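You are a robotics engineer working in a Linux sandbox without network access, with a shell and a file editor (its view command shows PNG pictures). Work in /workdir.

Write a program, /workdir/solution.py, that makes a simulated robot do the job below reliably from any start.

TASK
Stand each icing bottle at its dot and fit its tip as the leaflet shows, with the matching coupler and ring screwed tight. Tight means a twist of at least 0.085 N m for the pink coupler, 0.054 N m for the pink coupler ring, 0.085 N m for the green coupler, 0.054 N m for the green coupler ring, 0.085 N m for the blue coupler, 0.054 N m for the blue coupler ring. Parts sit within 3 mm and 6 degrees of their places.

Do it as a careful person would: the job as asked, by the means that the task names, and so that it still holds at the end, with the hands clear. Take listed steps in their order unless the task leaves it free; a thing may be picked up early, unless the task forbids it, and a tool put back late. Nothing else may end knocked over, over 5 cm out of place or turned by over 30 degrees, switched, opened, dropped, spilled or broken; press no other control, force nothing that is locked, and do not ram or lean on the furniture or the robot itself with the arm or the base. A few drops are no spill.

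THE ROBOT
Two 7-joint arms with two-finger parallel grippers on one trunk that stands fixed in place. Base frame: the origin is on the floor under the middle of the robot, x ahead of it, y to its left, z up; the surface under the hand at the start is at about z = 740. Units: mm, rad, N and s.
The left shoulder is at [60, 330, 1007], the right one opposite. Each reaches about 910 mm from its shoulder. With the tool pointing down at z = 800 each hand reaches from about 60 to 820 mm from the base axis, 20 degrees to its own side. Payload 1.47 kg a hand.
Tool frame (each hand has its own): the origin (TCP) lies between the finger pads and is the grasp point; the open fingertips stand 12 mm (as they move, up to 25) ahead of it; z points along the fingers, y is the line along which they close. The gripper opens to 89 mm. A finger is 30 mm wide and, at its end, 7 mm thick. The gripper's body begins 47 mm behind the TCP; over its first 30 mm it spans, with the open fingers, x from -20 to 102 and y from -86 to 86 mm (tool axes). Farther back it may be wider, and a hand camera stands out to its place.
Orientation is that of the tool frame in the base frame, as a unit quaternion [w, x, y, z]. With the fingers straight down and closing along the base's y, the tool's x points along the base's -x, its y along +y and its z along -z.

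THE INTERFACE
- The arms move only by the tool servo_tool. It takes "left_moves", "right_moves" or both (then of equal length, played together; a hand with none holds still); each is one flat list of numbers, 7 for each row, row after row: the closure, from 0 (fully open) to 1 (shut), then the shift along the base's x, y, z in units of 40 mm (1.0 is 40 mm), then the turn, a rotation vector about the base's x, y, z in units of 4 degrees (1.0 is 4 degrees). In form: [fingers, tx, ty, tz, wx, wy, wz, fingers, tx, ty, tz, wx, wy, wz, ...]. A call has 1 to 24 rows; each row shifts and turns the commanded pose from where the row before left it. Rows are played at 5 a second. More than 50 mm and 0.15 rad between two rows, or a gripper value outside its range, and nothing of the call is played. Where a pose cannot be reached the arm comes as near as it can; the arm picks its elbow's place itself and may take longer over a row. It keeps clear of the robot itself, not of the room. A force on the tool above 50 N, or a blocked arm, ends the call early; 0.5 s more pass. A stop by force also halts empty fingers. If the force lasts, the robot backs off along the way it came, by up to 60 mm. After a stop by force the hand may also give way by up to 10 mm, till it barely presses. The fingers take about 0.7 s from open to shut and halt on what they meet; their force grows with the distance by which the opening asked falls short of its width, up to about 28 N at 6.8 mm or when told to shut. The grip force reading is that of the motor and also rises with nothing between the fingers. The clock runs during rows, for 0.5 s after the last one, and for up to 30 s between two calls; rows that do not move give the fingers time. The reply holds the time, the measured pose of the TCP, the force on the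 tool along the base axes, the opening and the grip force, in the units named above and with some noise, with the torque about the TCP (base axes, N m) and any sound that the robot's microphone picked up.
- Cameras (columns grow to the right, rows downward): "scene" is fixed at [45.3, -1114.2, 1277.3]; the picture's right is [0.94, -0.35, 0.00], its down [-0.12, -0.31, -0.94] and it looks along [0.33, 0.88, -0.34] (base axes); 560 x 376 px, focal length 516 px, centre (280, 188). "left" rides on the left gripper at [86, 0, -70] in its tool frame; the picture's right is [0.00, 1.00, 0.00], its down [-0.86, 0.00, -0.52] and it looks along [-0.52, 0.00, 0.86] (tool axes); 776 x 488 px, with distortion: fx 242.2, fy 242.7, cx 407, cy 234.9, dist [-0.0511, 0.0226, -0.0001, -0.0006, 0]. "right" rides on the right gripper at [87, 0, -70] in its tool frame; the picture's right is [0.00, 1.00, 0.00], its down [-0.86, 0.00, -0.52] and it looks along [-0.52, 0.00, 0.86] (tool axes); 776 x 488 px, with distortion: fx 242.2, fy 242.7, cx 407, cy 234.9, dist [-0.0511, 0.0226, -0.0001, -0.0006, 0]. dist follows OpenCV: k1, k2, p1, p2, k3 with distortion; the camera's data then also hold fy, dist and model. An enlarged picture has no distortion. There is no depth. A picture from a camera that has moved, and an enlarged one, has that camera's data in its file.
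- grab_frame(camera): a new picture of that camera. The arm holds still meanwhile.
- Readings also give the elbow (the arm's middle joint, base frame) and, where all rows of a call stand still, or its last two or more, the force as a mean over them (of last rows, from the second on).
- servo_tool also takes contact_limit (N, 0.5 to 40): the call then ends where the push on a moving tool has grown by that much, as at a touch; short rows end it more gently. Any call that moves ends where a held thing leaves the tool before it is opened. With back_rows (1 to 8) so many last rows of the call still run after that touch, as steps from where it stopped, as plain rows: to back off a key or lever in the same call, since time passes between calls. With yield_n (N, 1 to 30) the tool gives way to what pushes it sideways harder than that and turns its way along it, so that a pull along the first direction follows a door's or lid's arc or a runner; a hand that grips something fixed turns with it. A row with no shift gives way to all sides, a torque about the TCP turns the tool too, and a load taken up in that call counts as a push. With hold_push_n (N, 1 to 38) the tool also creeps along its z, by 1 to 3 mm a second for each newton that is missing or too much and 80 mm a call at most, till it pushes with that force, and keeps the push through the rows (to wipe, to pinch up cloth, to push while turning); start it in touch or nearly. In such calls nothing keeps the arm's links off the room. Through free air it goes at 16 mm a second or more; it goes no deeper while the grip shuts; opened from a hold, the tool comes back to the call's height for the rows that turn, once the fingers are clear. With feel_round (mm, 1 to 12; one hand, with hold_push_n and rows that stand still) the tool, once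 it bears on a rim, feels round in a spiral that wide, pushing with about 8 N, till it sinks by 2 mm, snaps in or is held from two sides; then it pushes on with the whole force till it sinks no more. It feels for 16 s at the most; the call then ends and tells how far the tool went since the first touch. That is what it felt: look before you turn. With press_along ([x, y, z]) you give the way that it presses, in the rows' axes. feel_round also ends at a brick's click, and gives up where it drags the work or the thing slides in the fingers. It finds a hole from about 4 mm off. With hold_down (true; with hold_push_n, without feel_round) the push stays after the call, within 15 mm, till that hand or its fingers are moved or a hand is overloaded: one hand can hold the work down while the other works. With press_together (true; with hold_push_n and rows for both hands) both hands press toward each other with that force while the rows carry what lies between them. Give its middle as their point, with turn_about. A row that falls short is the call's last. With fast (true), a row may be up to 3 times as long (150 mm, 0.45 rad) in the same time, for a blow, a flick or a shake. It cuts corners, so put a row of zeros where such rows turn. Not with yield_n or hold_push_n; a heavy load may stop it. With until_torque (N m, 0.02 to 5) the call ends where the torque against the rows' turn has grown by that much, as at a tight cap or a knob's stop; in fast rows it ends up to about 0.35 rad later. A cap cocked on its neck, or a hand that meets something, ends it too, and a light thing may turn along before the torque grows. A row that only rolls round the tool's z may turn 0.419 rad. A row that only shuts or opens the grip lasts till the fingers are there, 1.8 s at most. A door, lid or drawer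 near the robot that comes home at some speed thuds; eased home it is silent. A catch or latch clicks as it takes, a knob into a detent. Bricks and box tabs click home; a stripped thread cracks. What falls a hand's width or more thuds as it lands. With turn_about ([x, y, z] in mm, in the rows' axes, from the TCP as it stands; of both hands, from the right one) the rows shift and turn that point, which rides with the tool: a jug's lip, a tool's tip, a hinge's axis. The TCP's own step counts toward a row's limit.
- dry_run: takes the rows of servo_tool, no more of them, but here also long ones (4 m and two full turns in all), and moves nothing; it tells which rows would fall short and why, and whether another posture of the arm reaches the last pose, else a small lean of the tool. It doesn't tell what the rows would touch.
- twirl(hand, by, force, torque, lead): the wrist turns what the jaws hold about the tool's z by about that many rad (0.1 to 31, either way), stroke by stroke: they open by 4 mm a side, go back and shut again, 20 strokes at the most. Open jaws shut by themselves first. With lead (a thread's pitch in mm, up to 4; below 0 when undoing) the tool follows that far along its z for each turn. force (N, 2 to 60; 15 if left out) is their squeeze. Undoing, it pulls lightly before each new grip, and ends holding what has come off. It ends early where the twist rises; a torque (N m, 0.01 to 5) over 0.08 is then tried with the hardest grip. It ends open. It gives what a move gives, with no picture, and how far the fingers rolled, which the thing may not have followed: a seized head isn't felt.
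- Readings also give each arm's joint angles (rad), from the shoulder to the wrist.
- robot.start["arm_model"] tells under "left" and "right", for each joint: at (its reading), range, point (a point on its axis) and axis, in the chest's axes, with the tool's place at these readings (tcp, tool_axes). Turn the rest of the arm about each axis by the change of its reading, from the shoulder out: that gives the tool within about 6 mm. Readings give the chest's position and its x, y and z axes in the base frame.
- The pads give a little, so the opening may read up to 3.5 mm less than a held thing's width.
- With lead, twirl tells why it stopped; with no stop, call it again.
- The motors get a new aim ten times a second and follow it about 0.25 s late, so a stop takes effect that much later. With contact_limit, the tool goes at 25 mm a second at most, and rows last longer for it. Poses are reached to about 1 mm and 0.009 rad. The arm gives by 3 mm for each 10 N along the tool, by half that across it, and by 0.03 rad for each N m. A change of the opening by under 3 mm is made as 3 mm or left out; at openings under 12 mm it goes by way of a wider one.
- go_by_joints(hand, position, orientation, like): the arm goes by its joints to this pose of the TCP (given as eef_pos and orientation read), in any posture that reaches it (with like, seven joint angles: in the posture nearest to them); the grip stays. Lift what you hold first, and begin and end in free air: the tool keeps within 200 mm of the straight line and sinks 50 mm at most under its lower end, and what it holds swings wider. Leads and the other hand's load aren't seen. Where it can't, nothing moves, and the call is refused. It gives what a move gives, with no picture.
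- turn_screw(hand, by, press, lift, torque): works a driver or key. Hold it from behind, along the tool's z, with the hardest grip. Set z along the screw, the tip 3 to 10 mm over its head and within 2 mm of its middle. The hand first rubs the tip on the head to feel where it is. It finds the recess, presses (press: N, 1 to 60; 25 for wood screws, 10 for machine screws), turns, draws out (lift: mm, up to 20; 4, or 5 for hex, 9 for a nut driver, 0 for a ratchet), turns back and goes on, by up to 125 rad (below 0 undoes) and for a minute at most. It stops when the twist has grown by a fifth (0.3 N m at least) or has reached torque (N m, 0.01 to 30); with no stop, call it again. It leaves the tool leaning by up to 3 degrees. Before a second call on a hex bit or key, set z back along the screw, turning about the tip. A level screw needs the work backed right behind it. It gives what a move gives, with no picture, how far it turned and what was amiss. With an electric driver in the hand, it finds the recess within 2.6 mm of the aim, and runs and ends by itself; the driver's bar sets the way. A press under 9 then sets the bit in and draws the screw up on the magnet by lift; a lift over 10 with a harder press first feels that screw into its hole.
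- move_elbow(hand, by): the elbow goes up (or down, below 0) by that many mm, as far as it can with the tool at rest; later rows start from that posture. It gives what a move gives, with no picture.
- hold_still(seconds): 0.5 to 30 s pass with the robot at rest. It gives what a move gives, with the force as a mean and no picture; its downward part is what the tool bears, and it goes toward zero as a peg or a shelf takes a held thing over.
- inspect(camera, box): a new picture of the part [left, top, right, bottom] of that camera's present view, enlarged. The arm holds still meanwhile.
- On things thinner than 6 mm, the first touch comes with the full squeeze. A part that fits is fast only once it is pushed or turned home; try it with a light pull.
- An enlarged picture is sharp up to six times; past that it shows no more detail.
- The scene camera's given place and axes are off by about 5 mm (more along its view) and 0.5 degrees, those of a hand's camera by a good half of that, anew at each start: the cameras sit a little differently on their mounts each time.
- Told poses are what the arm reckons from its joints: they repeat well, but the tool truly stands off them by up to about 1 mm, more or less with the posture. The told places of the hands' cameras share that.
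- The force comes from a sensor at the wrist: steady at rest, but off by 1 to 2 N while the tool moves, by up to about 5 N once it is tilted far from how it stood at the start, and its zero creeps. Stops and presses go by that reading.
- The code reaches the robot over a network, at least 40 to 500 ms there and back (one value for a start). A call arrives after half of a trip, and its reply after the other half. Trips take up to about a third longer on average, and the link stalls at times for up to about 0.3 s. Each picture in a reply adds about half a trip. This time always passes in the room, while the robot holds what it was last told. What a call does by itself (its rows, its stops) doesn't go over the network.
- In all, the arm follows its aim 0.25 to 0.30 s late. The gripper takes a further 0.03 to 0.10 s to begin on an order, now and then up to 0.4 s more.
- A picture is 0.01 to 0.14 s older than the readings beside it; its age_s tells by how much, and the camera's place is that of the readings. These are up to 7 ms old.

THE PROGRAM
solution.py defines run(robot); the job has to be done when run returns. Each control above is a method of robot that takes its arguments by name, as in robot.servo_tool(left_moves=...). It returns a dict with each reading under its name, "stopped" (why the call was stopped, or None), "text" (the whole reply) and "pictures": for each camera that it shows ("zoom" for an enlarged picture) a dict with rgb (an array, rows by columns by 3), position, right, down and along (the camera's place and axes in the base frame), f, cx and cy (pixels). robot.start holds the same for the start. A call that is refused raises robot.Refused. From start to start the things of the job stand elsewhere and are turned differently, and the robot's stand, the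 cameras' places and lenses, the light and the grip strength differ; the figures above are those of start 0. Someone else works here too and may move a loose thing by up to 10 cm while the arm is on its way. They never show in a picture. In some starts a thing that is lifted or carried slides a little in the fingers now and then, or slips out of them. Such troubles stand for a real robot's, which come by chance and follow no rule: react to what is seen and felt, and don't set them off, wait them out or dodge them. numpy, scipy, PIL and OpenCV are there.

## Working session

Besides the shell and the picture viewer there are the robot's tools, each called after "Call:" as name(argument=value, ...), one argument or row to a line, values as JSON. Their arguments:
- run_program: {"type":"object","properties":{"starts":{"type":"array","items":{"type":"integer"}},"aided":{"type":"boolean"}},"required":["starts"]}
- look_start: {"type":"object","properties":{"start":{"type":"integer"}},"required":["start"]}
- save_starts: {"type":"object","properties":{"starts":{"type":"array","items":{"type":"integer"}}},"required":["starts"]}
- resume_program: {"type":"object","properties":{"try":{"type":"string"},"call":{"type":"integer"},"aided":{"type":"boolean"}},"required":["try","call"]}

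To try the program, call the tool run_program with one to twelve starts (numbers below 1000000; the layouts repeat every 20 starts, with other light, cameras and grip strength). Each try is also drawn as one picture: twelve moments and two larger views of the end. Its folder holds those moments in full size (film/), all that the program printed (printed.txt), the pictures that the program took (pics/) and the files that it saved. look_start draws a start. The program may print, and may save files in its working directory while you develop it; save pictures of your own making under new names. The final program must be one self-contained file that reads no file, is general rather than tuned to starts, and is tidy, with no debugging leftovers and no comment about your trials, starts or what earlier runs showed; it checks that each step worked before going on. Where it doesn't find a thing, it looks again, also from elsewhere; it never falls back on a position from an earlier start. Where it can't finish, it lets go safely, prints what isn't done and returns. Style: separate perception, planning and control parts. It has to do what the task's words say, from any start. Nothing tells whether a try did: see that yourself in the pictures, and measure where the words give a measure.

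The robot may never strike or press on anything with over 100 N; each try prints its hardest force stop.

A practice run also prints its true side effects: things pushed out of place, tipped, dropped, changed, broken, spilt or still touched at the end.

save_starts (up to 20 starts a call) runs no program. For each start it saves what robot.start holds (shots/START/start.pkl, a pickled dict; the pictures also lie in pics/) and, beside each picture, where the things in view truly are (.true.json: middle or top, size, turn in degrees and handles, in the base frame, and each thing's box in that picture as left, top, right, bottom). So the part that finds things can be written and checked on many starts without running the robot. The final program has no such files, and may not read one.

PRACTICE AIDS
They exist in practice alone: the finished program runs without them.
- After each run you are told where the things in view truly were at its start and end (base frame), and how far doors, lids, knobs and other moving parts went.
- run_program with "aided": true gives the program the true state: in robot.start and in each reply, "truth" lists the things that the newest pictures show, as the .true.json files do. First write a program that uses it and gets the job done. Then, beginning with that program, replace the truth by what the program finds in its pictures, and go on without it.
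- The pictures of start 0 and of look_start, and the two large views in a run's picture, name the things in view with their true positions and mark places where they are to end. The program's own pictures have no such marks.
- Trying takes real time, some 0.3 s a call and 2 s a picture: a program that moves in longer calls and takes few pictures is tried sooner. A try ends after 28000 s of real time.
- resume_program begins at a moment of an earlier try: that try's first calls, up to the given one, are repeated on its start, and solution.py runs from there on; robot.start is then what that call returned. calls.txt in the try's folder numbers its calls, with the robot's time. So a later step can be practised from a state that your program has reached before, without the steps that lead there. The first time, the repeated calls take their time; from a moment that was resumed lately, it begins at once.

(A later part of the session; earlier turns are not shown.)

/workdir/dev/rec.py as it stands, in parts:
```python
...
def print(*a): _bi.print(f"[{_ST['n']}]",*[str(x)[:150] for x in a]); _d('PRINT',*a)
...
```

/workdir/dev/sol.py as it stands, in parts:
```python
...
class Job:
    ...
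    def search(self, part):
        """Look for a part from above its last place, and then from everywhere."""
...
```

```bash
cd /workdir; for d in runs/018_*; do python - $d <<'E'
import sys,re
L=open(sys.argv[1]+'/detail.txt').read().split('\n'); seen={}
for i,l in enumerate(L):
    m=re.search(r'match_held (\w+ \w+)',l)
    if m:
        if m.group(1) in seen and i-seen[m.group(1)]<6:
            print(sys.argv[1][-3:]); print('\n'.join(x[:170] for x in L[seen[m.group(1)]:i+4]))
        seen[m.group(1)]=i
E
done; grep -h twirl runs/018_*/detail.txt | awk '{print $5,$6}' | sort -n | uniq -c | tr '\n' ';'; grep -A12 "^\[8[0-9] " runs/018_start417/detail.txt | cut -c1-170 | head -8;  grep -A8 "^\[15[89] " runs/018_start410/detail.txt | cut -c1-170 | head -8
```

```text
409
[64 116s] match_held green bottle pic 20 e0.65 p0.81 s0.92 moved [ 0.1 -0.  -0.2] [-0.  -0.2 -0. ] err [-0.8  0.1  0.1] tilt 0
[70 126s] touch [455.7, -138.9, 841.6] [-0.9, 0.3, -0.8]
[72 127s] match_held green bottle pic 21 e0.66 p0.81 s0.91 moved [-0.  -0.  -0.1] [-0.  -0.1 -0. ] err [-1.1  0.6 -0.6] tilt 0
[77 137s] touch [455.6, -139.5, 814.7] [-0.3, -0.1, 0.7]
[80 140s] match_seated green bottle pic 22 e0.67 p0.86 s0.78 moved [ 0.4  0.5 -0. ] [-0. -0. -0.] err [-0.2 -0.1 -0. ] tilt 0
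[80 140s] advance green bottle done=True cpu 0.9
414
[280 621s] match_held green ring pic 65 e0.64 p0.88 s1.00 moved [ 0.1 -0.  -0. ] [ 0.  -0.1  0. ] err [-0.6  0.3  0.1] tilt 0
[280 621s] match_near copper tip pic 65 e0.61 p0.71 s0.93 moved [ 0.3 -0.6 -0. ] [-0.  -0.  -3.5] err [ 0.4 -0.5 -1.4] tilt 0
[287 632s] touch [498.2, -107.8, 880.5] [-0.4, 0.3, 0.6]
[289 634s] match_held green ring pic 66 e0.63 p0.88 s1.00 moved [ 0.1 -0.  -0.1] [-0. -0. -0.] err [ 0.3 -0.4  0.1] tilt 0
[289 634s] match_near copper tip pic 66 e0.62 p0.71 s0.93 moved [ 0.4 -1.1 -0. ] [-0.   0.  -3.2] err [ 0.1 -0.2 -1.4] tilt 0
[295 644s] touch [497.8, -107.5, 880.6] [-0.5, 0.1, 0.7]
[297 645s] match_held green ring pic 67 e0.64 p0.88 s1.00 moved [ 0.1 -0.  -0. ] [ 0.  0. -0.] err [-0.1 -0.1 -0. ] tilt 0
414
[289 634s] match_held green ring pic 66 e0.63 p0.88 s1.00 moved [ 0.1 -0.  -0.1] [-0. -0. -0.] err [ 0.3 -0.4  0.1] tilt 0
[289 634s] match_near copper tip pic 66 e0.62 p0.71 s0.93 moved [ 0.4 -1.1 -0. ] [-0.   0.  -3.2] err [ 0.1 -0.2 -1.4] tilt 0
[295 644s] touch [497.8, -107.5, 880.6] [-0.5, 0.1, 0.7]
[297 645s] match_held green ring pic 67 e0.64 p0.88 s1.00 moved [ 0.1 -0.  -0. ] [ 0.  0. -0.] err [-0.1 -0.1 -0. ] tilt 0
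[297 645s] match_near copper tip pic 67 e0.62 p0.72 s0.93 moved [ 0.5 -1.1  0. ] [ 0.  -0.  -3.3] err [ 0.2 -0.2 -1.4] tilt 0
[301 653s] touch [498.1, -107.7, 877.5] [0.1, 0.3, 1.0]
[304 712s] twirl 19 12.374 7 the twist at the wrist rose to the torque asked for [497.8, -108.4, 873.4] [-0.2, 0.2, 0.5] [-0.01, -0.03, -0.02]
414
[321 732s] match_held blue ring pic 72 e0.65 p0.88 s1.00 moved [ 0.1 -0.  -0. ] [ 0.  -0.1  0. ] err [ 0.4  0.3 -0. ] tilt 0
[321 732s] match_near steel tip pic 72 e0.60 p0.00 s0.67 moved [ 0.  -0.3  0. ] [0. 0. 0.] err [ 0.5  0.5 -1. ] tilt 0
[325 740s] touch [580.2, -82.0, 880.4] [-0.5, -0.2, 0.9]
[327 741s] match_held blue ring pic 73 e0.65 p0.89 s1.00 moved [ 0.1 -0.  -0.1] [-0.  -0.1  0. ] err [-0.1  0.3  0.4] tilt 0
[327 741s] match_near steel tip pic 73 e0.59 p0.00 s0.64 moved [ 0.  -0.4  0. ] [0. 0. 0.] err [ 0.5  0.5 -1. ] tilt 0
[334 752s] touch [579.8, -82.0, 880.5] [0.0, -0.2, 1.0]
[336 754s] match_held blue ring pic 74 e0.66 p0.88 s1.00 moved [ 0. -0. -0.] [-0. -0.  0.] err [ 0.3 -0.4 -0.2] tilt 0
414
[327 741s] match_held blue ring pic 73 e0.65 p0.89 s1.00 moved [ 0.1 -0.  -0.1] [-0.  -0.1  0. ] err [-0.1  0.3  0.4] tilt 0
[327 741s] match_near steel tip pic 73 e0.59 p0.00 s0.64 moved [ 0.  -0.4  0. ] [0. 0. 0.] err [ 0.5  0.5 -1. ] tilt 0
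[334 752s] touch [579.8, -82.0, 880.5] [0.0, -0.2, 1.0]
[336 754s] match_held blue ring pic 74 e0.66 p0.88 s1.00 moved [ 0. -0. -0.] [-0. -0.  0.] err [ 0.3 -0.4 -0.2] tilt 0
[336 754s] match_near steel tip pic 74 e0.57 p0.00 s0.64 moved [ 0.  -0.5  0. ] [0. 0. 0.] err [ 0.5  0.3 -1. ] tilt 0
[343 766s] touch [579.4, -82.1, 873.4] [-0.8, -0.1, 1.0]
[349 831s] twirl 19 12.619 7 the twist at the wrist rose to the torque asked for [578.6, -83.0, 874.0] [0.2, 0.0, 0.6] [0.02, 0.02, 0.0]
415
[273 554s] match_held pink ring pic 67 e0.61 p0.86 s1.00 moved [ 0.1  0.1 -0. ] [-0.  -0.1  0. ] err [-0.5  0.8  0.4] tilt 0
[273 554s] match_near gold tip pic 67 e0.60 p0.75 s0.92 moved [ 0.2  1.3 -0. ] [-0.   0.   0.6] err [ 0.6  0.4 -1.5] tilt 0
[278 563s] touch [526.6, 153.7, 880.5] [0.2, 0.4, 0.5]
[280 564s] match_held pink ring pic 68 e0.59 p0.87 s1.00 moved [ 0.1  0.  -0. ] [ 0.  0. -0.] err [-0.5  0.6  0.1] tilt 0
[280 564s] match_near gold tip pic 68 e0.60 p0.75 s0.92 moved [0.2 1.4 0. ] [-0.   0.   1.1] err [ 0.6  0.5 -1.5] tilt 0
[285 573s] touch [526.4, 153.3, 880.8] [-0.6, 0.2, 0.8]
[287 574s] match_held pink ring pic 69 e0.59 p0.87 s1.00 moved [ 0.1 -0.  -0. ] [ 0.   0.1 -0. ] err [-0.8  0.5  0.5] tilt 1
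415
[280 564s] match_held pink ring pic 68 e0.59 p0.87 s1.00 moved [ 0.1  0.  -0. ] [ 0.  0. -0.] err [-0.5  0.6  0.1] tilt 0
[280 564s] match_near gold tip pic 68 e0.60 p0.75 s0.92 moved [0.2 1.4 0. ] [-0.   0.   1.1] err [ 0.6  0.5 -1.5] tilt 0
[285 573s] touch [526.4, 153.3, 880.8] [-0.6, 0.2, 0.8]
[287 574s] match_held pink ring pic 69 e0.59 p0.87 s1.00 moved [ 0.1 -0.  -0. ] [ 0.   0.1 -0. ] err [-0.8  0.5  0.5] tilt 1
[287 574s] match_near gold tip pic 69 e0.62 p0.78 s0.92 moved [0.3 1.5 0. ] [  1.1  -0.  -58.1] err [ 0.7  0.6 -1.5] tilt 0
[291 582s] touch [526.1, 153.8, 877.3] [0.1, 0.9, 0.9]
[294 634s] twirl 19 12.305 6 the twist at the wrist rose to the torque asked for [526.2, 154.3, 874.1] [0.0, 0.3, 0.6] [-0.06, 0.0, 0.02]
      3 11.851 6;      3 11.868 6;      2 12.182 6;      1 12.305 6;      2 12.322 6;      2 12.357 7;      2 12.374 6;      4 12.374 7;      2 12.392 7;      3 12.409 7;      1 12.427 7;      1 12.444 6;      2 12.462 7;      1 12.479 7;      1 12.514 6;      1 12.531 6;      2 12.531 7;      4 12.549 7;      1 12.566 6;      2 12.566 7;      1 12.584 6;      1 12.584 7;      4 12.601 7;      1 12.619 7;      2 12.636 7;      1 12.654 6;      1 12.654 7;      1 12.671 6;      1 12.671 7;      2 12.689 7;      1 12.706 6;      2 12.706 7;      8 12.723 7;      1 12.741 7;      1 12.776 6;      2 12.776 7;      1 12.793 6;      1 12.793 7;[80 136s] choose blue bottle right [450.4  81.3 808.4] h1 t0 o62 -> [ 507.4 -219.8  814.4] h90 t0 home=True c10.8 cpu 0.0
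[88 149s] match_gripped blue bottle pic 24 e0.52 p0.72 s0.91 moved [-0.3 -0.  -0. ] [ 0.  -0.  -0.1] err [-1.9 -1.3 -0. ] tilt 0
[90 155s] match_held blue bottle pic 25 e0.64 p0.82 s0.90 moved [ 0.4  0.1 -0.2] [ 0.   0.1 -0. ] err [ 0.  -0.8  0.3] tilt 0
[95 164s] touch [506.0, -218.4, 814.7] [-0.4, -0.3, 0.6]
[98 167s] match_seated blue bottle pic 26 e0.76 p1.00 s0.78 moved [ 0.2 -0.6 -0.1] [ 0.  -0.  -0.2] err [ 0.4 -0.1 -0.1] tilt 0
[98 167s] advance blue bottle done=True cpu 0.8
[99 167s] choose pink coupler right [334.1 -67.1 767.2] h89 t0 o54 -> [506.1 -48.8 863.2] h77 t0 home=True c12.0 cpu 0.2
[102 171s] match_near pink coupler pic 28 e0.58 p0.99 s0.86 moved [-0.5  0.6 -0. ] [0. 0. 0.] err [ 0.4 -1.3 -0.5] tilt 0
[158 340s] choose blue coupler left [317.5 357.9 767.2] h-69 t0 o54 -> [ 442.4 -157.3  863.2] h-67 t0 home=True c12.2 cpu 0.2
[166 352s] match_gripped blue coupler pic 39 e0.65 p0.92 s0.86 moved [-0.9 -0.5  0. ] [0. 0. 0.] err [-1.  -0.   0.5] tilt 0
[169 359s] match_held blue coupler pic 40 e0.65 p0.89 s0.87 moved [ 0.1  0.  -4.6] [-0.   0.1 -0. ] err [ 0.  -0.1  0.6] tilt 0
[169 359s] match_near blue bottle pic 40 e0.60 p0.98 s0.67 moved [ 0.3 -0.2 -0. ] [-0.  -0.  -0.1] err [0.2 0.5 0.4] tilt 0
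[173 366s] touch [443.0, -158.1, 858.2] [0.6, -0.1, 0.5]
[176 427s] twirl 19 12.566 7 the twist at the wrist rose to the torque asked for [443.0, -157.2, 857.9] [0.2, 0.2, -0.2] [-0.03, 0.02, 0.01]
[178 429s] match_seated blue coupler pic 41 e0.61 p0.99 s0.87 moved [ 0.1 -0.2  0.6] [-0. -0. -0.] err [-0.6  0.3  1.1] tilt 0
[178 429s] advance blue coupler done=True cpu 1.1
```

```bash
cd /workdir; python - <<'E'
import pickle,numpy as np
np.set_printoptions(suppress=True,precision=1,linewidth=150)
for d,c,nm in (('018_start415',39,'pink icing bottle'),('018_start418',65,'green icing bottle')):
    L=pickle.load(open(f'runs/{d}/log.pkl','rb'))['log']
    for n in (c-2,c,c+1):
        name,k,e=L[n-1]
        print(n,name,e.get('time'),e.get('left_eef_pos'),e.get('left_width'),[ (t['centre'],t['tilt']) for t in e['truth'] if t['name']==nm])
        if n==c: print((np.array(k['left_moves']).reshape(-1,7)[:7,1:4]*40).tolist().__repr__()[:0],np.array(k['left_moves']).reshape(-1,7)[:7,1:4].cumsum(0)*40); print(e['text'][-330:])
E
```

```text
37 servo_tool 63.9 [596.1, 365.0, 809.1] 43.9 [([596.0, 366.0, 787.0], 0)]
39 servo_tool 65.5 [595.7, 364.8, 922.7] 0.0 [([596.0, 365.0, 787.0], 0)]
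 [[  0.    0.   28.6]
 [  0.    0.   57.3]
 [  0.    0.   85.9]
 [  0.    0.  114.5]
 [  0.    0.  114.5]
 [-10.  -30.1 114.5]
 [-20.  -60.3 114.5]]
77, -0.295, 1.309, -0.531]
right_elbow: [-68.9, -335.1, 1274.9]
left joints allow a turn about the tool's z of: [4.363, -2.269]
chest position: [-0.0, 0.2, 1007.0]
chest axes: [[1.0, 0.0, 0.0], [0.0, 1.0, 0.0], [0.0, 0.0, 1.0]]
stopped in row 5 (left hand): the held thing left the tool; the commanded pose is now the measured one
40 servo_tool 66.8 [595.8, 364.8, 922.6] 56.4 [([596.0, 365.0, 787.0], 0)]
63 servo_tool 118.3 [687.5, 324.2, 808.6] 44.0 [([687.0, 324.0, 787.0], 0)]
65 servo_tool 120.6 [687.3, 324.2, 942.5] 0.0 [([686.0, 323.0, 787.0], 0)]
 [[  0.    0.   33.6]
 [  0.    0.   67.2]
 [  0.    0.  100.7]
 [  0.    0.  134.3]
 [  0.    0.  134.3]
 [-13.9 -31.3 134.3]
 [-27.7 -62.6 134.3]]
.281, 1.299, -0.543]
right_elbow: [-67.1, -331.1, 1276.1]
left joints allow a turn about the tool's z of: [4.189, -2.443]
chest position: [0.2, 0.1, 1006.8]
chest axes: [[1.0, 0.0, -0.0001], [0.0, 1.0, 0.0], [0.0001, 0.0, 1.0]]
stopped in row 5 (left hand): the held thing left the tool; the commanded pose is now the measured one
66 servo_tool 122.1 [687.5, 324.4, 942.7] 56.0 [([686.0, 323.0, 787.0], 0)]
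```

```bash
cd /workdir && ls && wc -l src/*.py && cat src/00_head.py src/10_geometry.py src/20_models.py
```

```text
detail.txt
dev
pics
runs
shots
solution.py
src
src_v1
start0
tools
view
   25 src/00_head.py
   98 src/10_geometry.py
  273 src/20_models.py
  226 src/30_views.py
  105 src/32_fit.py
  135 src/34_search.py
  118 src/36_scene.py
  296 src/40_planning.py
  145 src/50_control.py
  373 src/60_job.py
 1794 total
"""Stand three icing bottles at their dots and fit each with its coupler, tip and ring.

The file has five parts: geometry, models of the things, perception, planning and control,
followed by the job that ties them together. Lengths are in mm, angles in rad.
"""
import itertools
import math
from dataclasses import dataclass, replace

import cv2
import numpy as np
from scipy.optimize import least_squares
from scipy.spatial import cKDTree
from scipy.spatial.transform import Rotation

TABLE = 740.0
UP = np.array([0.0, 0.0, 1.0])
COLOURS = ("pink", "green", "blue")
LEAFLET_TIPS = {"pink": "gold", "green": "copper", "blue": "steel"}
LEAFLET_STEPS = ("bottle", "coupler", "tip", "ring")


class Trouble(Exception):
    """A step did not work out; the job looks again and makes a new attempt."""


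# ======================================================================================
# Geometry
# ======================================================================================

def rotation(vector):
    return cv2.Rodrigues(np.asarray(vector, float))[0]


def rotation_vector(matrix):
    return Rotation.from_matrix(matrix).as_rotvec()


def wrapped(angle, period=2 * math.pi):
    return (angle + period / 2) % period - period / 2


def bearing(vector):
    return math.atan2(vector[1], vector[0])


def flat_distance(a, b):
    return math.hypot(a[0] - b[0], a[1] - b[1])


def margin_round(points, margin):
    """The points with a margin on all four sides."""
    return np.concatenate([points + [x, y, 0] for x in (-margin, margin) for y in (-margin, margin)])


class Pose:
    """A rigid placement: the origin and the axes (as columns) of one frame in another."""

    def __init__(self, origin=(0, 0, 0), axes=np.eye(3)):
        self.origin = np.array(origin, float)
        self.axes = np.array(axes, float)

    @classmethod
    def upright(cls, origin, yaw=0.0):
        return cls(origin, rotation([0, 0, yaw]))

    def __matmul__(self, other):
        return Pose(self.outward(other.origin), self.axes @ other.axes)

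    def inverse(self):
        return Pose(-self.origin @ self.axes, self.axes.T)

    def outward(self, points):
        return np.asarray(points, float) @ self.axes.T + self.origin

    def inward(self, points):
        return (np.asarray(points, float) - self.origin) @ self.axes

    def shifted(self, by):
        return Pose(self.origin + by, self.axes)

    @property
    def yaw(self):
        return bearing(self.axes[:, 0])

    @property
    def lean(self):
        return math.acos(np.clip(self.axes[2, 2], -1, 1))


@dataclass(frozen=True)
class Stance:
    """A pose of a hand whose fingers close along a level line.

    `heading` is the direction of the camera's side of the hand. It is not wrapped, so it also
    says which way the wrist has rolled. `tilt` leans the fingers toward the heading.
    """
    point: np.ndarray
    heading: float
    tilt: float = 0.0

    @property
    def pose(self):
        axes = rotation([0, 0, self.heading]) @ rotation([0, -self.tilt, 0])
        return Pose(self.point, axes * [1, -1, -1])

    @property
    def height(self):
        return self.point[2]

    def shifted(self, by):
        return replace(self, point=self.point + by)

    def at_height(self, z):
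        return replace(self, point=np.array([self.point[0], self.point[1], z]))

    def steps_to(self, goal, shift, turn):
        """Evenly spaced stances up to and including the goal."""
        way, roll, lean = goal.point - self.point, goal.heading - self.heading, goal.tilt - self.tilt
        count = max(1, math.ceil(max(np.linalg.norm(way) / shift, math.hypot(roll, lean) / turn)))
        return [Stance(self.point + way * share, self.heading + roll * share, self.tilt + lean * share)
                for share in np.arange(1, count + 1) / count]


# ======================================================================================
# Models of the parts, the stand and the hand
# ======================================================================================

def outline_of(corners, spacing):
    """Middles and spans of short pieces along a closed polygon."""
    middles, spans = [], []
    for start, end in zip(corners, np.roll(corners, -1, 0)):
        count = math.ceil(np.linalg.norm(end - start) / spacing)
        middles += [start + (end - start) * (i + 0.5) / count for i in range(count)]
        spans += [(end - start) / count] * count
    return np.array(middles), np.array(spans)


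class Solid:
    """A body made by sweeping a profile round its own z axis; z = 0 is its foot.

    A profile row is (height, half width, corner radius, edge, paint). A corner radius of None
    makes the section round. The edge at that row is SHARP (always seen), SMOOTH (seen as an
    outline) or RAGGED (of no use), and `paint` is the look of the surface up to the next row.
    The rows run up the outside and then down the bore. `crown` is a closed line of points along a
    toothed rim, and `period` the turn after which the body looks the same again.
    """
    RAGGED, SMOOTH, SHARP = range(3)

    def __init__(self, rows, period=0.0, crown=None):
        self.period = period
        self._crown = np.zeros((2, 0, 3)) if crown is None else outline_of(crown, 1.0)
        rows = [(z, half, half if corner is None else corner, edge, paint) for z, half, corner, edge, paint in rows]
        self.height = max(row[0] for row in rows)
        self.radius = max(row[1] for row in rows)
        self.square = any(row[1] != row[2] for row in rows)
        top = next(i for i, row in enumerate(rows) if row[0] == self.height)
        self._outside = np.array([row[:3] for row in rows[:top + 1]], float).T
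        self._bore = np.array([row[:2] for row in rows[:top:-1]], float).T
        self._build_mesh(self._divided(rows, self.height / 20 + 1.5))

    def _divided(self, rows, longest):
        divided = []
        for row, following in zip(rows, rows[1:] + rows[:1]):
            start, end = np.array(row[:3], float), np.array(following[:3], float)
            count = math.ceil(np.linalg.norm((end - start)[:2]) / longest) if row[4] else 1
            divided += [(*(start + (end - start) * i / count), self.SMOOTH if i else row[3], row[4])
                        for i in range(count)]
        return divided

    def _section(self):
        """Corner offsets and outward directions of the vertices of one section."""
        if not self.square:
            angles = np.arange(48) * math.pi / 24
            return np.zeros((48, 2)), np.column_stack([np.cos(angles), np.sin(angles)])
        quarter = [(1 + 1j, np.exp(1j * a)) for a in np.linspace(0, math.pi / 2, 9)]
        quarter += [(x + 1j, 1j) for x in np.linspace(1, -1, 10)[1:-1]]
        whole = np.concatenate([np.array(quarter) * 1j ** k for k in range(4)])
        return [np.column_stack([column.real, column.imag]) for column in whole.T]

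    def _build_mesh(self, rows):
        z, half, corner, edge, paint = (np.array(column) for column in zip(*rows))
        offsets, directions = self._section()
        flat = (half - corner + 1e-3)[:, None, None] * offsets + corner[:, None, None] * directions
        here = np.dstack([flat, np.repeat(z[:, None], len(offsets), 1)])
        beside, above = np.roll(here, -1, 1), np.roll(here, -1, 0)
        across = np.roll(beside, -1, 0)
        self._middles = ((here + beside + above + across) / 4).reshape(-1, 3)
        self._areas = np.cross(across - here, above - beside).reshape(-1, 3) / 2
        self._paints = np.repeat(paint, len(offsets))
        faces = np.arange(len(self._middles)).reshape(here.shape[:2])
        self._edge_middles = np.concatenate([here + beside, here + above]).reshape(-1, 3) / 2
        self._edge_spans = np.concatenate([beside - here, above - here]).reshape(-1, 3)
        self._edge_faces = np.array([np.tile(faces.ravel(), 2),
                                     np.concatenate([np.roll(faces, 1, 0), np.roll(faces, 1, 1)]).ravel()])
        self._edge_kinds = np.concatenate([np.repeat(edge, len(offsets)),
                                           np.where(self._paints == "", self.RAGGED, self.SMOOTH)])
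        self._edge_kinds[np.abs(self._edge_spans).sum(1) < 0.05] = self.RAGGED
        self.skin = here[:int(np.argmax(z)) + 1, ::3].reshape(-1, 3)

    def contains(self, points):
        z = points[..., 2]
        half, corner = (np.interp(z, self._outside[0], row) for row in self._outside[1:])
        beyond = np.maximum(np.abs(points[..., :2]) - (half - corner)[..., None], 0)
        within = np.hypot(beyond[..., 0], beyond[..., 1]) < corner - 0.15
        filled = np.hypot(points[..., 0], points[..., 1]) > np.interp(z, *self._bore) + 0.1
        return within & filled & (z > 0.1) & (z < self.height - 0.1)

    def hides(self, points, eye):
        """Which of the points, given in the body's frame, the body hides from the eye."""
        middle, size = UP * self.height / 2, math.hypot(self.radius, self.height / 2) + 2
        rays = eye - points
        rays /= np.linalg.norm(rays, axis=1, keepdims=True)
        nearest = np.sum((middle - points) * rays, axis=1)
        near = np.linalg.norm(points + rays * nearest[:, None] - middle, axis=1) < size
        first, last = np.maximum(nearest[near] - size, 0.5), np.maximum(nearest[near] + size, 0.5)
        depths = first[:, None] + (last - first)[:, None] * np.linspace(0, 1, 28) ** 1.6
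        hidden = np.zeros(len(points), bool)
        hidden[near] = self.contains(points[near, None] + rays[near, None] * depths[..., None]).any(1)
        return hidden

    def _facing(self, eye):
        rays = eye - self._middles
        return np.sum(rays * self._areas, axis=1) / (np.linalg.norm(rays, axis=1) + 1e-9)

    def edges(self, eye):
        """Middles and spans of the outline and of the sharp edges that face the eye."""
        front = (self._facing(eye) > 0)[self._edge_faces]
        outline = (front[0] != front[1]) & (self._edge_kinds != self.RAGGED)
        shown = outline | (front[0] & (self._edge_kinds == self.SHARP))
        return np.concatenate([[self._edge_middles[shown], self._edge_spans[shown]], self._crown], axis=1)

    def spins(self, step):
        """Turns about its own axis, `step` degrees apart, that make it look different."""
        return np.arange(0, self.period + 1e-3 - math.radians(step), math.radians(step)) if self.period else [0.0]

    def faces(self, eye):
        """Points and paints spread evenly over the painted surface that faces the eye."""
        total = np.cumsum(np.maximum(self._facing(eye), 0) * ~np.isin(self._paints, ("", "mirror")))
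        chosen = np.searchsorted(total, (np.arange(120) * 0.618034) % 1 * total[-1] + 1e-9)
        return self._middles[chosen], self._paints[chosen]


def bottle_solid(paint):
    sharp, smooth, ragged = Solid.SHARP, Solid.SMOOTH, Solid.RAGGED
    return Solid([(0, 19.3, 5.6, smooth, paint), (2.7, 22, 8.3, smooth, paint), (65.3, 22, 8.3, sharp, "white"),
                  (72.5, 22, 8.3, smooth, "white"), (74.6, 21, 8.3, smooth, "white"), (80, 13.5, None, smooth, "white"),
                  (92, 13.5, None, smooth, "white"), (94, 12.7, None, sharp, "white"), (94, 11, None, sharp, ""),
                  (81, 11, None, ragged, paint), (80.9, 0, None, ragged, ""), (0, 0, None, ragged, "")],
                 period=math.pi / 2)


def coupler_solid(paint):
    sharp, smooth, ragged = Solid.SHARP, Solid.SMOOTH, Solid.RAGGED
    return Solid([(0, 17.7, None, smooth, paint), (14.8, 17.7, None, smooth, paint), (16, 17.1, None, smooth, paint),
                  (16.01, 9.8, None, ragged, paint), (25, 9.7, None, smooth, paint), (25.01, 7.4, None, ragged, paint),
                  (35, 5.8, None, sharp, paint), (35, 4.4, None, sharp, ""), (13, 4.4, None, ragged, ""),
                  (12.9, 13.7, None, ragged, ""), (0, 13.7, None, sharp, paint)])


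def ring_solid(paint):
    sharp, smooth, ragged = Solid.SHARP, Solid.SMOOTH, Solid.RAGGED
    return Solid([(0, 14.2, None, smooth, paint), (1, 14.8, None, smooth, paint), (11.8, 14.8, None, smooth, paint),
                  (13, 14.2, None, sharp, paint), (13, 9.6, None, sharp, ""), (10, 9.6, None, ragged, ""),
                  (9.9, 10.8, None, ragged, ""), (0, 10.8, None, sharp, paint)])


def tip_solid(paint):
    sharp, smooth, ragged = Solid.SHARP, Solid.SMOOTH, Solid.RAGGED
    flange = [(0, 10.5, None, smooth, paint), (1.2, 10.5, None, sharp, paint)]
    bore = [(25, 0, None, ragged, ""), (2, 0, None, ragged, ""), (0, 8.6, None, sharp, paint)]
    if paint == "steel":
        return Solid([*flange, (1.21, 9.15, None, sharp, "mirror"), (11, 9.15, None, smooth, "mirror"),
                      (34, 2.8, None, sharp, "mirror"), (34, 2.2, None, sharp, ""), *bore])
    angles = np.arange(48) * math.pi / 24
    if paint == "gold":   # the star has six teeth, the leaf two points
        period, top, z = math.pi / 3, 5.3, 34 - 48 / math.pi * np.abs(wrapped(angles, math.pi / 3))
    else:
        period, top, z = math.pi, 4.6, 34 - 9 * np.abs(np.sin(angles))
    radius, notch = np.interp(z, [11, 34], [8.95, top - 0.2]), np.interp(26, [11, 34], [9.15, top])
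    return Solid([*flange, (1.21, 9.15, None, sharp, paint), (11, 9.15, None, smooth, paint),
                  (26, notch, None, ragged, ""), (34, top, None, ragged, ""), (34, top, None, ragged, ""),
                  (25.1, notch, None, ragged, ""), *bore],
                 period, np.column_stack([radius * np.cos(angles), radius * np.sin(angles), z]))


@dataclass(frozen=True)
class Kind:
    """What the job needs to know about one kind of part."""
    solid: object       # makes its Solid from a paint
    seat: float         # height of its foot above the pocket's floor when it is home
    entry: float        # the same when it rests loose on its thread
    approach: float     # height above the pocket's floor of what it has to pass first
    width: float        # between the fingers
    grip: float         # height on the part at which the fingertips take it
    lying: tuple        # the leans (degrees) at which it can lie on a table
    rights: float       # the lean (degrees) from which it drops back onto its foot
    touch: float = 3.0  # N with which it is set down
    pitch: float = 0.0  # of its thread
    twist: float = 0.0  # N m with which it is tightened


KINDS = {
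    "bottle": Kind(bottle_solid, seat=0, entry=0, approach=30, width=44, grip=45, lying=(90,), rights=14, touch=8),
    "coupler": Kind(coupler_solid, seat=82, entry=90, approach=94, width=36, grip=3, lying=(90, 121), rights=42,
                    touch=4, pitch=4, twist=0.2),
    "tip": Kind(tip_solid, seat=107, entry=107, approach=117, width=18, grip=3, lying=(100,), rights=25),
    "ring": Kind(ring_solid, seat=99, entry=105, approach=141, width=30, grip=2, lying=(90, 180), rights=45,
                 pitch=3, twist=0.14),
}


class Part:
    """One loose part, with where it was last seen."""

    def __init__(self, step, colour):
        self.step, self.colour, self.kind = step, colour, KINDS[step]
        self.paint = LEAFLET_TIPS[colour] if step == "tip" else colour
        self.name = f"{self.paint} {step}"
        self.solid = self.kind.solid(self.paint)
        self.pose = None       # where it was last seen
        self.lost = False      # it has to be looked for again
        self.mounted = False   # on its place in the stand, though perhaps not tight yet
        self.done = False
        self.attempts = 0

    @property
    def middle(self):
        return self.pose.outward(UP * self.solid.height / 2)

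    @property
    def skin(self):
        return self.pose.outward(self.solid.skin)

    def resting(self, place, yaw, lean=0.0):
        """Its pose with its middle over `place`, a point of the surface that it rests on."""
        axes = rotation([0, 0, yaw]) @ rotation([0, lean, 0])
        middle = axes[:, 2] * self.solid.height / 2
        return Pose(place - np.array([middle[0], middle[1], np.min(self.solid.skin @ axes[2])]), axes)


class StandBody:
    """The block with three square pockets in a row and a coloured dot beside each."""
    HALF = np.array([130.0, 50.0])
    TOP, RIM, FLOOR, PITCH = 36.0, 34.8, 6.0, 85.0
    POCKET_Y, POCKET_HALF, DOT_Y, DOT_RADIUS = 10.0, 22.6, -33.0, 9.0

    def __init__(self, colours):
        self.places = dict(zip(colours, (-self.PITCH, 0.0, self.PITCH)))
        square = np.array([[1, 1, 0], [-1, 1, 0], [-1, -1, 0], [1, -1, 0]])
        circle = np.array([[math.cos(a), math.sin(a), 0] for a in np.arange(24) * math.pi / 12])
        shapes = [square * [*self.HALF, 0] + UP * self.RIM]
        for x in self.places.values():
            shapes += [square * self.POCKET_HALF + [x, self.POCKET_Y, self.RIM],
                       circle * self.DOT_RADIUS + [x, self.DOT_Y, self.TOP]]
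        self._edges = [np.concatenate(column) for column in zip(*(outline_of(shape, 6) for shape in shapes))]
        self._dots = np.concatenate([circle[::3] * 5 + [x, self.DOT_Y, self.TOP] for x in self.places.values()])
        self._paints = np.repeat(list(self.places), 8)
        self.skin = np.array([[x, y, z] for x in np.linspace(-130, 130, 27) for y in np.linspace(-50, 50, 11)
                              for z in (0, 18, 36) if z == 36 or abs(x) == 130 or abs(y) == 50], float)

    def pocket(self, colour):
        return np.array([self.places[colour], self.POCKET_Y, self.FLOOR])

    def hides(self, points, eye):
        share = (self.TOP - points[:, 2:]) / (eye[2] - points[:, 2:])
        x, y = (points + (eye - points) * share)[:, :2].T
        on_block = (np.abs(x) < self.HALF[0]) & (np.abs(y) < self.HALF[1])
        in_pocket = np.maximum(np.abs(wrapped(x, self.PITCH)), np.abs(y - self.POCKET_Y)) < self.POCKET_HALF
        return (points[:, 2] < self.RIM - 1) & on_block & ~in_pocket

    def edges(self, eye):
        return self._edges

    def faces(self, eye):
        return self._dots, self._paints


def fingertip_reach(width):
    """How far the fingertips stand ahead of the TCP; they swing on 55 mm links."""
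    return math.sqrt(55 ** 2 - (width / 2 - 9) ** 2) - 30.04


def hand_boxes(width):
    """The hand as boxes (low corner, high corner) in the tool frame."""
    tip, inner = fingertip_reach(width), width / 2
    finger = [((-16, inner, tip - 12), (16, inner + 7, tip)),
              ((-16, inner, tip - 32), (16, inner + 13, tip - 12)),
              ((-16, inner, tip - 50), (16, inner + 30, tip - 32)),
              ((-16, inner + 4, tip - 75), (16, inner + 42, tip - 50))]
    mirrored = [((lo[0], -hi[1], lo[2]), (hi[0], -lo[1], hi[2])) for lo, hi in finger]
    body = [((-20, -60, -77), (36, 60, -47)), ((-38, -62, -150), (38, 62, -77)),
            ((-62, -18, -135), (-38, 18, -90)), ((-48, -48, -300), (48, 48, -150))]
    camera = [((66, -22, -108), (118, 22, -56)), ((38, -22, -140), (100, 22, -100))]
    return np.array(finger + mirrored + body + camera, float)
```

```bash
cd /workdir && cat src/60_job.py
```

```text
# ======================================================================================
# The job
# ======================================================================================

class Job:
    ATTEMPTS = 8

    def __init__(self, robot):
        self.arms = {side: Arm(robot, side) for side in ("right", "left")}
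        self.arm = self.arms["right"]   # the one at work; the other is parked
        self.scene = Scene()
        self.planner = Planner(self.scene, {side: arm.reach for side, arm in self.arms.items()})

    # ---- getting about ----

    def go(self, way):
        """Follow a way that begins in free air, with the elbow clear of the wall also for work at its end."""
        arm, room = self.arm, self.planner.elbow_room(self.arm.side)
        work = [way[-1].shifted(-UP * 50), way[-1].shifted(UP * 50)]
        if arm.elbow_sway(way + work) > room:
            arm.follow(way[:1])
            way = way[1:]
            arm.tuck_elbow(way + work, room - 5)
        arm.follow(way)

    def travel(self, goal, part=None):
        arm = self.arm
        opening = part.kind.width if part else max(arm.width, arm.opening)
        self.go(self.planner.route(arm.side, arm.stance, goal, opening, part, arm.hold))

    def use(self, side):
        if side != self.arm.side:
            self.travel(self.planner.parking(self.arm.side))
            self.arm = self.arms[side]
        return self.arm

    def view_from(self, side, stance):
        """A wide view from the stance, or None if the hand cannot get there."""
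        try:
            self.use(side).opening = Arm.FULL_OPENING
            self.travel(stance)
        except Trouble:
            return None
        return self.arm.look()

    # ---- looking ----

    def look_round(self, side, rise):
        """Views of one hand's half of the table; they also calibrate its camera."""
        arm = self.arm = self.arms[side]
        lookouts, views = [stance.shifted(UP * rise) for stance in self.planner.lookouts(side)], []
        for stance in lookouts if lookouts[0].heading * arm.stance.heading > 0 else lookouts[::-1]:
            self.go([arm.stance, stance])
            views.append(arm.look())
        level_colours(arm.camera, views)
        if not calibrate(arm.camera, views):
            raise Trouble("the table top is not to be made out")
        return views

    def survey(self, rise):
        """Look over the table with both hands and find everything."""
        scene, right, left = self.scene, self.arms["right"], self.arms["left"]
        if rise:
            self.arm = left
            self.go([left.stance, Stance(self.planner.above("left", left.reach.shoulder + [1, 0, 0], 300), 0.0)])
        views = self.look_round("right", rise)
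        self.go([right.stance, self.planner.parking("right")])
        views += self.look_round("left", rise)
        found = find_stand(views)
        if not found:
            raise Trouble("the stand is not to be seen")
        scene.stand, scene.stand_pose = found
        for part in scene.parts:
            match = find_part(views, part, scene, scene.stand_pose.origin, 560)
            part.pose, part.lost = match.pose if match else None, not match
        scene.map_table(views)

    def examine(self, part):
        """Look closely at a loose part; returns whether it is where it was thought to be."""
        view = self.arm.look(margin_round(part.skin, 12))
        others = self.scene.things(without=part)
        match = match_near(view, part, part.pose, others, 8)
        if match.edges < 0.45:
            other = match_resting([view], part, self.scene.surface_at(part.middle), others, fallen=True)
            other = match_near(view, part, other.pose, others, 3)
            match = other if other.edges > match.edges + 0.08 else match
        if convincing(part, match):
            part.pose = match.pose
        return convincing(part, match)

    def pose_in_stand(self, part):
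        """Look closely at the part's place in the stand: its pose if it is there, otherwise None."""
        seat = self.scene.seat(part)
        view = self.arm.look(margin_round(seat.outward(part.solid.skin), 12))
        match = match_seated(view, part, seat, self.scene.things(without=part))
        return match.pose if convincing(part, match) else None

    def height_over_seat(self, part):
        pose = self.pose_in_stand(part)
        if pose is None:
            raise Trouble("it is not to be seen in its place")
        part.pose = pose
        return pose.origin[2] - self.scene.seat(part).origin[2]

    def check_stand(self):
        """Look at the stand and its stacks; what all views contradict is put right in the scene."""
        scene, views, looks = self.scene, [], 0
        doubtful, poses = scene.stack_tops(), {}
        for side, stance in self.planner.stand_views(self.arm.side):
            views += filter(None, [self.view_from(side, stance)])
            if not views or not scene.follow_stand(views):
                continue
            looks += 1
            poses = {part: self.pose_in_stand(part) for part in doubtful}
            doubtful = [part for part in doubtful if (poses[part] is not None) != part.mounted]
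            if not doubtful:
                return
        if looks < 2:
            raise Trouble("the stand is not to be seen")
        for part in doubtful:
            part.mounted, part.lost, part.done = not part.mounted, part.mounted, False
            part.pose = poses[part] or part.pose

    def search(self, part):
        """Look for a part from above its last place, and then from everywhere."""
        scene = self.scene
        last = scene.stand_pose.origin if part.pose is None else part.middle
        for side, stance, radius in self.planner.search_stances(last, self.arm.side):
            view = self.view_from(side, stance)
            if view is None:
                continue
            scene.review(view)
            match = find_part([view], part, scene, last, radius, fallen=True)
            if match:
                part.pose = match.pose
                if self.examine(part):
                    part.lost = False
                    return
        raise Trouble("it is not to be seen")

    # ---- taking ----

    def choose(self, part):
        """The best transfer that the arm confirms it can make."""
        stances = {side: arm.stance for side, arm in self.arms.items()}
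        for plan in itertools.islice(self.planner.transfers(part, stances, self.arm.side), 20):
            lifted, over = plan.grasp.shifted(UP * 100), plan.setting.shifted(UP * (plan.berth.lead_in + Planner.HOVER))
            if self.use(plan.side).can_follow([lifted, plan.grasp, lifted, over, plan.setting]):
                return plan
        raise Trouble("neither hand can take it")

    def approach(self, part):
        """Hover over the part until a close look bears out the plan for taking it."""
        plan = self.choose(part)
        for _ in range(4):
            self.arm.opening = plan.opening
            self.travel(plan.grasp.shifted(UP * (part.solid.height - part.kind.grip + 35)))
            self.scene.review(self.arm.look())
            if not self.examine(part):
                part.lost = True
                raise Trouble("it is not where it was")
            former, plan = plan, self.choose(part)
            if (plan.side == former.side and np.linalg.norm(plan.grasp.point - former.grasp.point) < 15
                    and abs(plan.grasp.heading - former.grasp.heading) < 0.6 and plan.grasp.tilt == former.grasp.tilt):
                return plan
        raise Trouble("it does not keep its place")

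    def straddle(self, part, stance, opening):
        """From above the part, bring the open fingers down on both sides of it."""
        arm = self.arm
        arm.opening = opening
        clear = part.skin[:, 2].max() - bottoms(stance.pose, hand_boxes(opening)).min() + 8
        arm.follow([stance.at_height(arm.stance.height), stance.shifted(UP * clear)])
        if arm.lower(clear - 3, 6, 5):
            raise Trouble("the fingers met something on the way down")
        arm.settle(stance)

    def take(self, part, plan):
        arm = self.arm
        self.straddle(part, plan.grasp, plan.opening)
        arm.set_opening(0)
        if not arm.holds(part):
            raise Trouble("the fingers did not close on it")
        view = arm.look(margin_round(part.skin, 8))
        match = match_gripped(view, part, part.pose, self.scene.things(without=part))
        if not convincing(part, match):
            raise Trouble("it does not look right between the fingers")
        hold = view.hand.inverse() @ match.pose
        if abs(hold.origin[0] - plan.grasp.pose.inward(part.pose.origin)[0]) > 6:
            raise Trouble("the grip is off its middle")
        part.pose, arm.hold, arm.taken_at = match.pose, hold, arm.stance

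    # ---- setting down ----

    def sight(self, part, berth):
        """Measure the held part and its place in one picture; returns the berth as seen."""
        arm, scene = self.arm, self.scene
        base = scene.below(part)[-1] if scene.below(part) else None
        part.pose = arm.pose @ arm.hold
        target = margin_round(berth.point[None] + UP * berth.lead_in, 25 if base else 70)
        view = arm.look(np.concatenate([margin_round(part.skin, 8), target, target - UP * 20]))
        match = match_held(view, part, part.pose, scene.things(without=part))
        if not convincing(part, match):
            raise Trouble("it does not look right between the fingers")
        part.pose, arm.hold = match.pose, view.hand.inverse() @ match.pose
        if base:
            match = match_near(view, base, base.pose, scene.things(without=base), 4)
            if not convincing(base, match):
                raise Trouble(f"the {base.name} is not in its place")
            return replace(berth, point=np.array([*match.pose.origin[:2], berth.point[2]]))
        pose = scene.stand_pose
        match = refine([view], scene.stand, pose, Pose(berth.point), [2, 2, 0, 0, 0, 0.02], scene.things()[:-1], 3)
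        if match.edges < 0.35:
            raise Trouble("the stand is not in its place")
        scene.move_stand(match.pose)
        return scene.berth(part)

    def mount(self, part, berth, setting):
        """Carry the held part to its place, ease it in and let go."""
        arm = self.arm
        over = UP * (berth.lead_in + Planner.HOVER)
        self.travel(setting.shifted(over), part)
        for _ in range(3):
            seen = self.sight(part, berth)
            heading = setting.heading
            if seen.yaw is not None:
                heading += wrapped(square_heading(arm.hold, seen.yaw) - heading, math.pi / 2)
            setting = setting_stance(arm.hold, seen.point, heading)
            arm.follow([setting.shifted(over)])
            arm.settle(setting.shifted(UP * (berth.lead_in + 4)), arm.hold.origin)
            if berth.lead_in < 15 or not arm.lower(berth.lead_in - 2, part.kind.touch, 4):
                arm.lower((arm.pose @ arm.hold).origin[2] - seen.point[2] + 4, part.kind.touch, 1.5)
            part.pose = arm.pose @ arm.hold
            if not arm.holds(part):
                raise Trouble("it left the fingers")
            if part.pose.origin[2] - seen.point[2] < 2.2:
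                self.let_go(part)
                part.pose, part.mounted = Pose.upright(seen.point, part.pose.yaw), True
                return
            arm.follow([arm.stance.at_height(setting.height + over[2])])
        raise Trouble("it will not go in")

    def set_down(self, part, stance):
        """Carry the held part to above the stance, lower it until it is borne, and let go."""
        self.travel(stance.shifted(UP * Planner.HOVER), part)
        self.arm.lower(Planner.HOVER + 3, part.kind.touch, 2)
        self.let_go(part)
        part.lost = True

    def let_go(self, part):
        arm = self.arm
        if arm.hold is not None:
            part.pose, arm.hold = arm.pose @ arm.hold, None
        arm.set_opening(max(arm.width, part.kind.width) + 12)

    def withdraw(self, part):
        """Rise until the fingertips are well above the part."""
        arm = self.arm
        lowest = bottoms(arm.stance.pose, hand_boxes(arm.width)).min()
        arm.follow([arm.stance.shifted(UP * max(part.skin[:, 2].max() + 15 - lowest, 0))])

    # ---- screwing ----

    def hover_over(self, part):
        """Bring an upright hand above a part in the stand; returns how far above its seat the part is."""
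        if flat_distance(self.arm.stance.point, part.middle) < 50:
            self.withdraw(part)
        side, stance = self.planner.twirling(part, self.arm.side, self.arm.stance)
        self.use(side).opening = part.kind.width + 16
        self.travel(stance.shifted(UP * 60))
        return self.height_over_seat(part)

    def screw(self, part, angle):
        """Turn a part that sits on its thread; returns whether the wrist met the twist that is asked."""
        side, stance = self.planner.twirling(part, self.arm.side, self.arm.stance)
        if side == self.arm.side and np.linalg.norm(stance.point - self.arm.stance.point) < 8 and self.arm.upright:
            self.arm.settle(stance)
        else:
            self.hover_over(part)
            stance = grip_stance(part, part.pose, self.arm.stance.heading, 0.0, 2)
            self.straddle(part, stance, part.kind.width + 16)
        tight = self.arm.twirl(angle, part.kind.pitch, part.kind.twist * (1 if angle > 0 else 2))
        if self.arm.width < part.kind.width + 4:
            self.let_go(part)
        self.withdraw(part)
        return tight

    def secure(self, part):
        """Tighten a mounted part if it has a thread, and see that it is down on its seat."""
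        kind = part.kind
        tight = self.screw(part, 19) if kind.pitch else True
        if flat_distance(self.arm.stance.point, part.middle) < 50:
            self.withdraw(part)
            height = self.height_over_seat(part)
        else:
            height = self.hover_over(part)
        if height < 3 and tight:
            part.done = True
            return
        if tight or height > kind.entry - kind.seat - 2:
            if kind.pitch:
                self.screw(part, -15)
                self.height_over_seat(part)
            part.mounted = False
            raise Trouble("it stands too high")
        raise Trouble("it is not tight yet")

    # ---- the steps ----

    def advance(self, part):
        """Bring the part home, or at least one stage nearer to it."""
        if part.lost:
            self.search(part)
        if not part.mounted:
            plan = self.approach(part)
            self.take(part, plan)
            if not plan.berth.home:
                self.set_down(part, plan.setting)
                self.withdraw(part)
                return
            self.mount(part, plan.berth, plan.setting)
        self.secure(part)

    def empty_hand(self, part):
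        """Put back what is still in the hand, open the fingers and rise clear."""
        arm = self.arm
        if arm.hold is not None:
            part.lost = True
            if arm.holds(part):
                self.set_down(part, arm.taken_at)
        if arm.hold is not None or arm.opening < part.kind.width:
            self.let_go(part)
        if part.pose is not None and flat_distance(arm.stance.point, part.middle) < 100:
            self.withdraw(part)

    def attempt(self, label, step, *arguments):
        """Run a step and report its trouble; returns whether it went through."""
        try:
            step(*arguments)
        except Trouble as trouble:
            print(f"{label}: {trouble}")
            return False
        return True

    def recover(self, part):
        if not any(self.attempt(part.name, self.empty_hand, part) for _ in range(3)):
            self.attempt(part.name, self.arm.lower, self.arm.stance.height - TABLE, part.kind.touch, 4)
            self.let_go(part)
            self.attempt(part.name, self.withdraw, part)
        self.attempt("stand", self.check_stand)

    def next_part(self):
        return next((part for part in self.scene.parts if not part.done and part.attempts < self.ATTEMPTS
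                     and all(other.done for other in self.scene.below(part))), None)

    def run(self):
        if not any(self.attempt("survey", self.survey, rise) for rise in (0, 20, 40)):
            return
        while self.next_part():
            while part := self.next_part():
                part.attempts += 1
                if not self.attempt(part.name, self.advance, part):
                    self.recover(part)
            self.attempt("stand", self.check_stand)


def run(robot):
    job = Job(robot)
    job.run()
    undone = [part.name for part in job.scene.parts if not part.done]
    print("Not done: " + ", ".join(undone) if undone else "All three bottles are fitted.")
```

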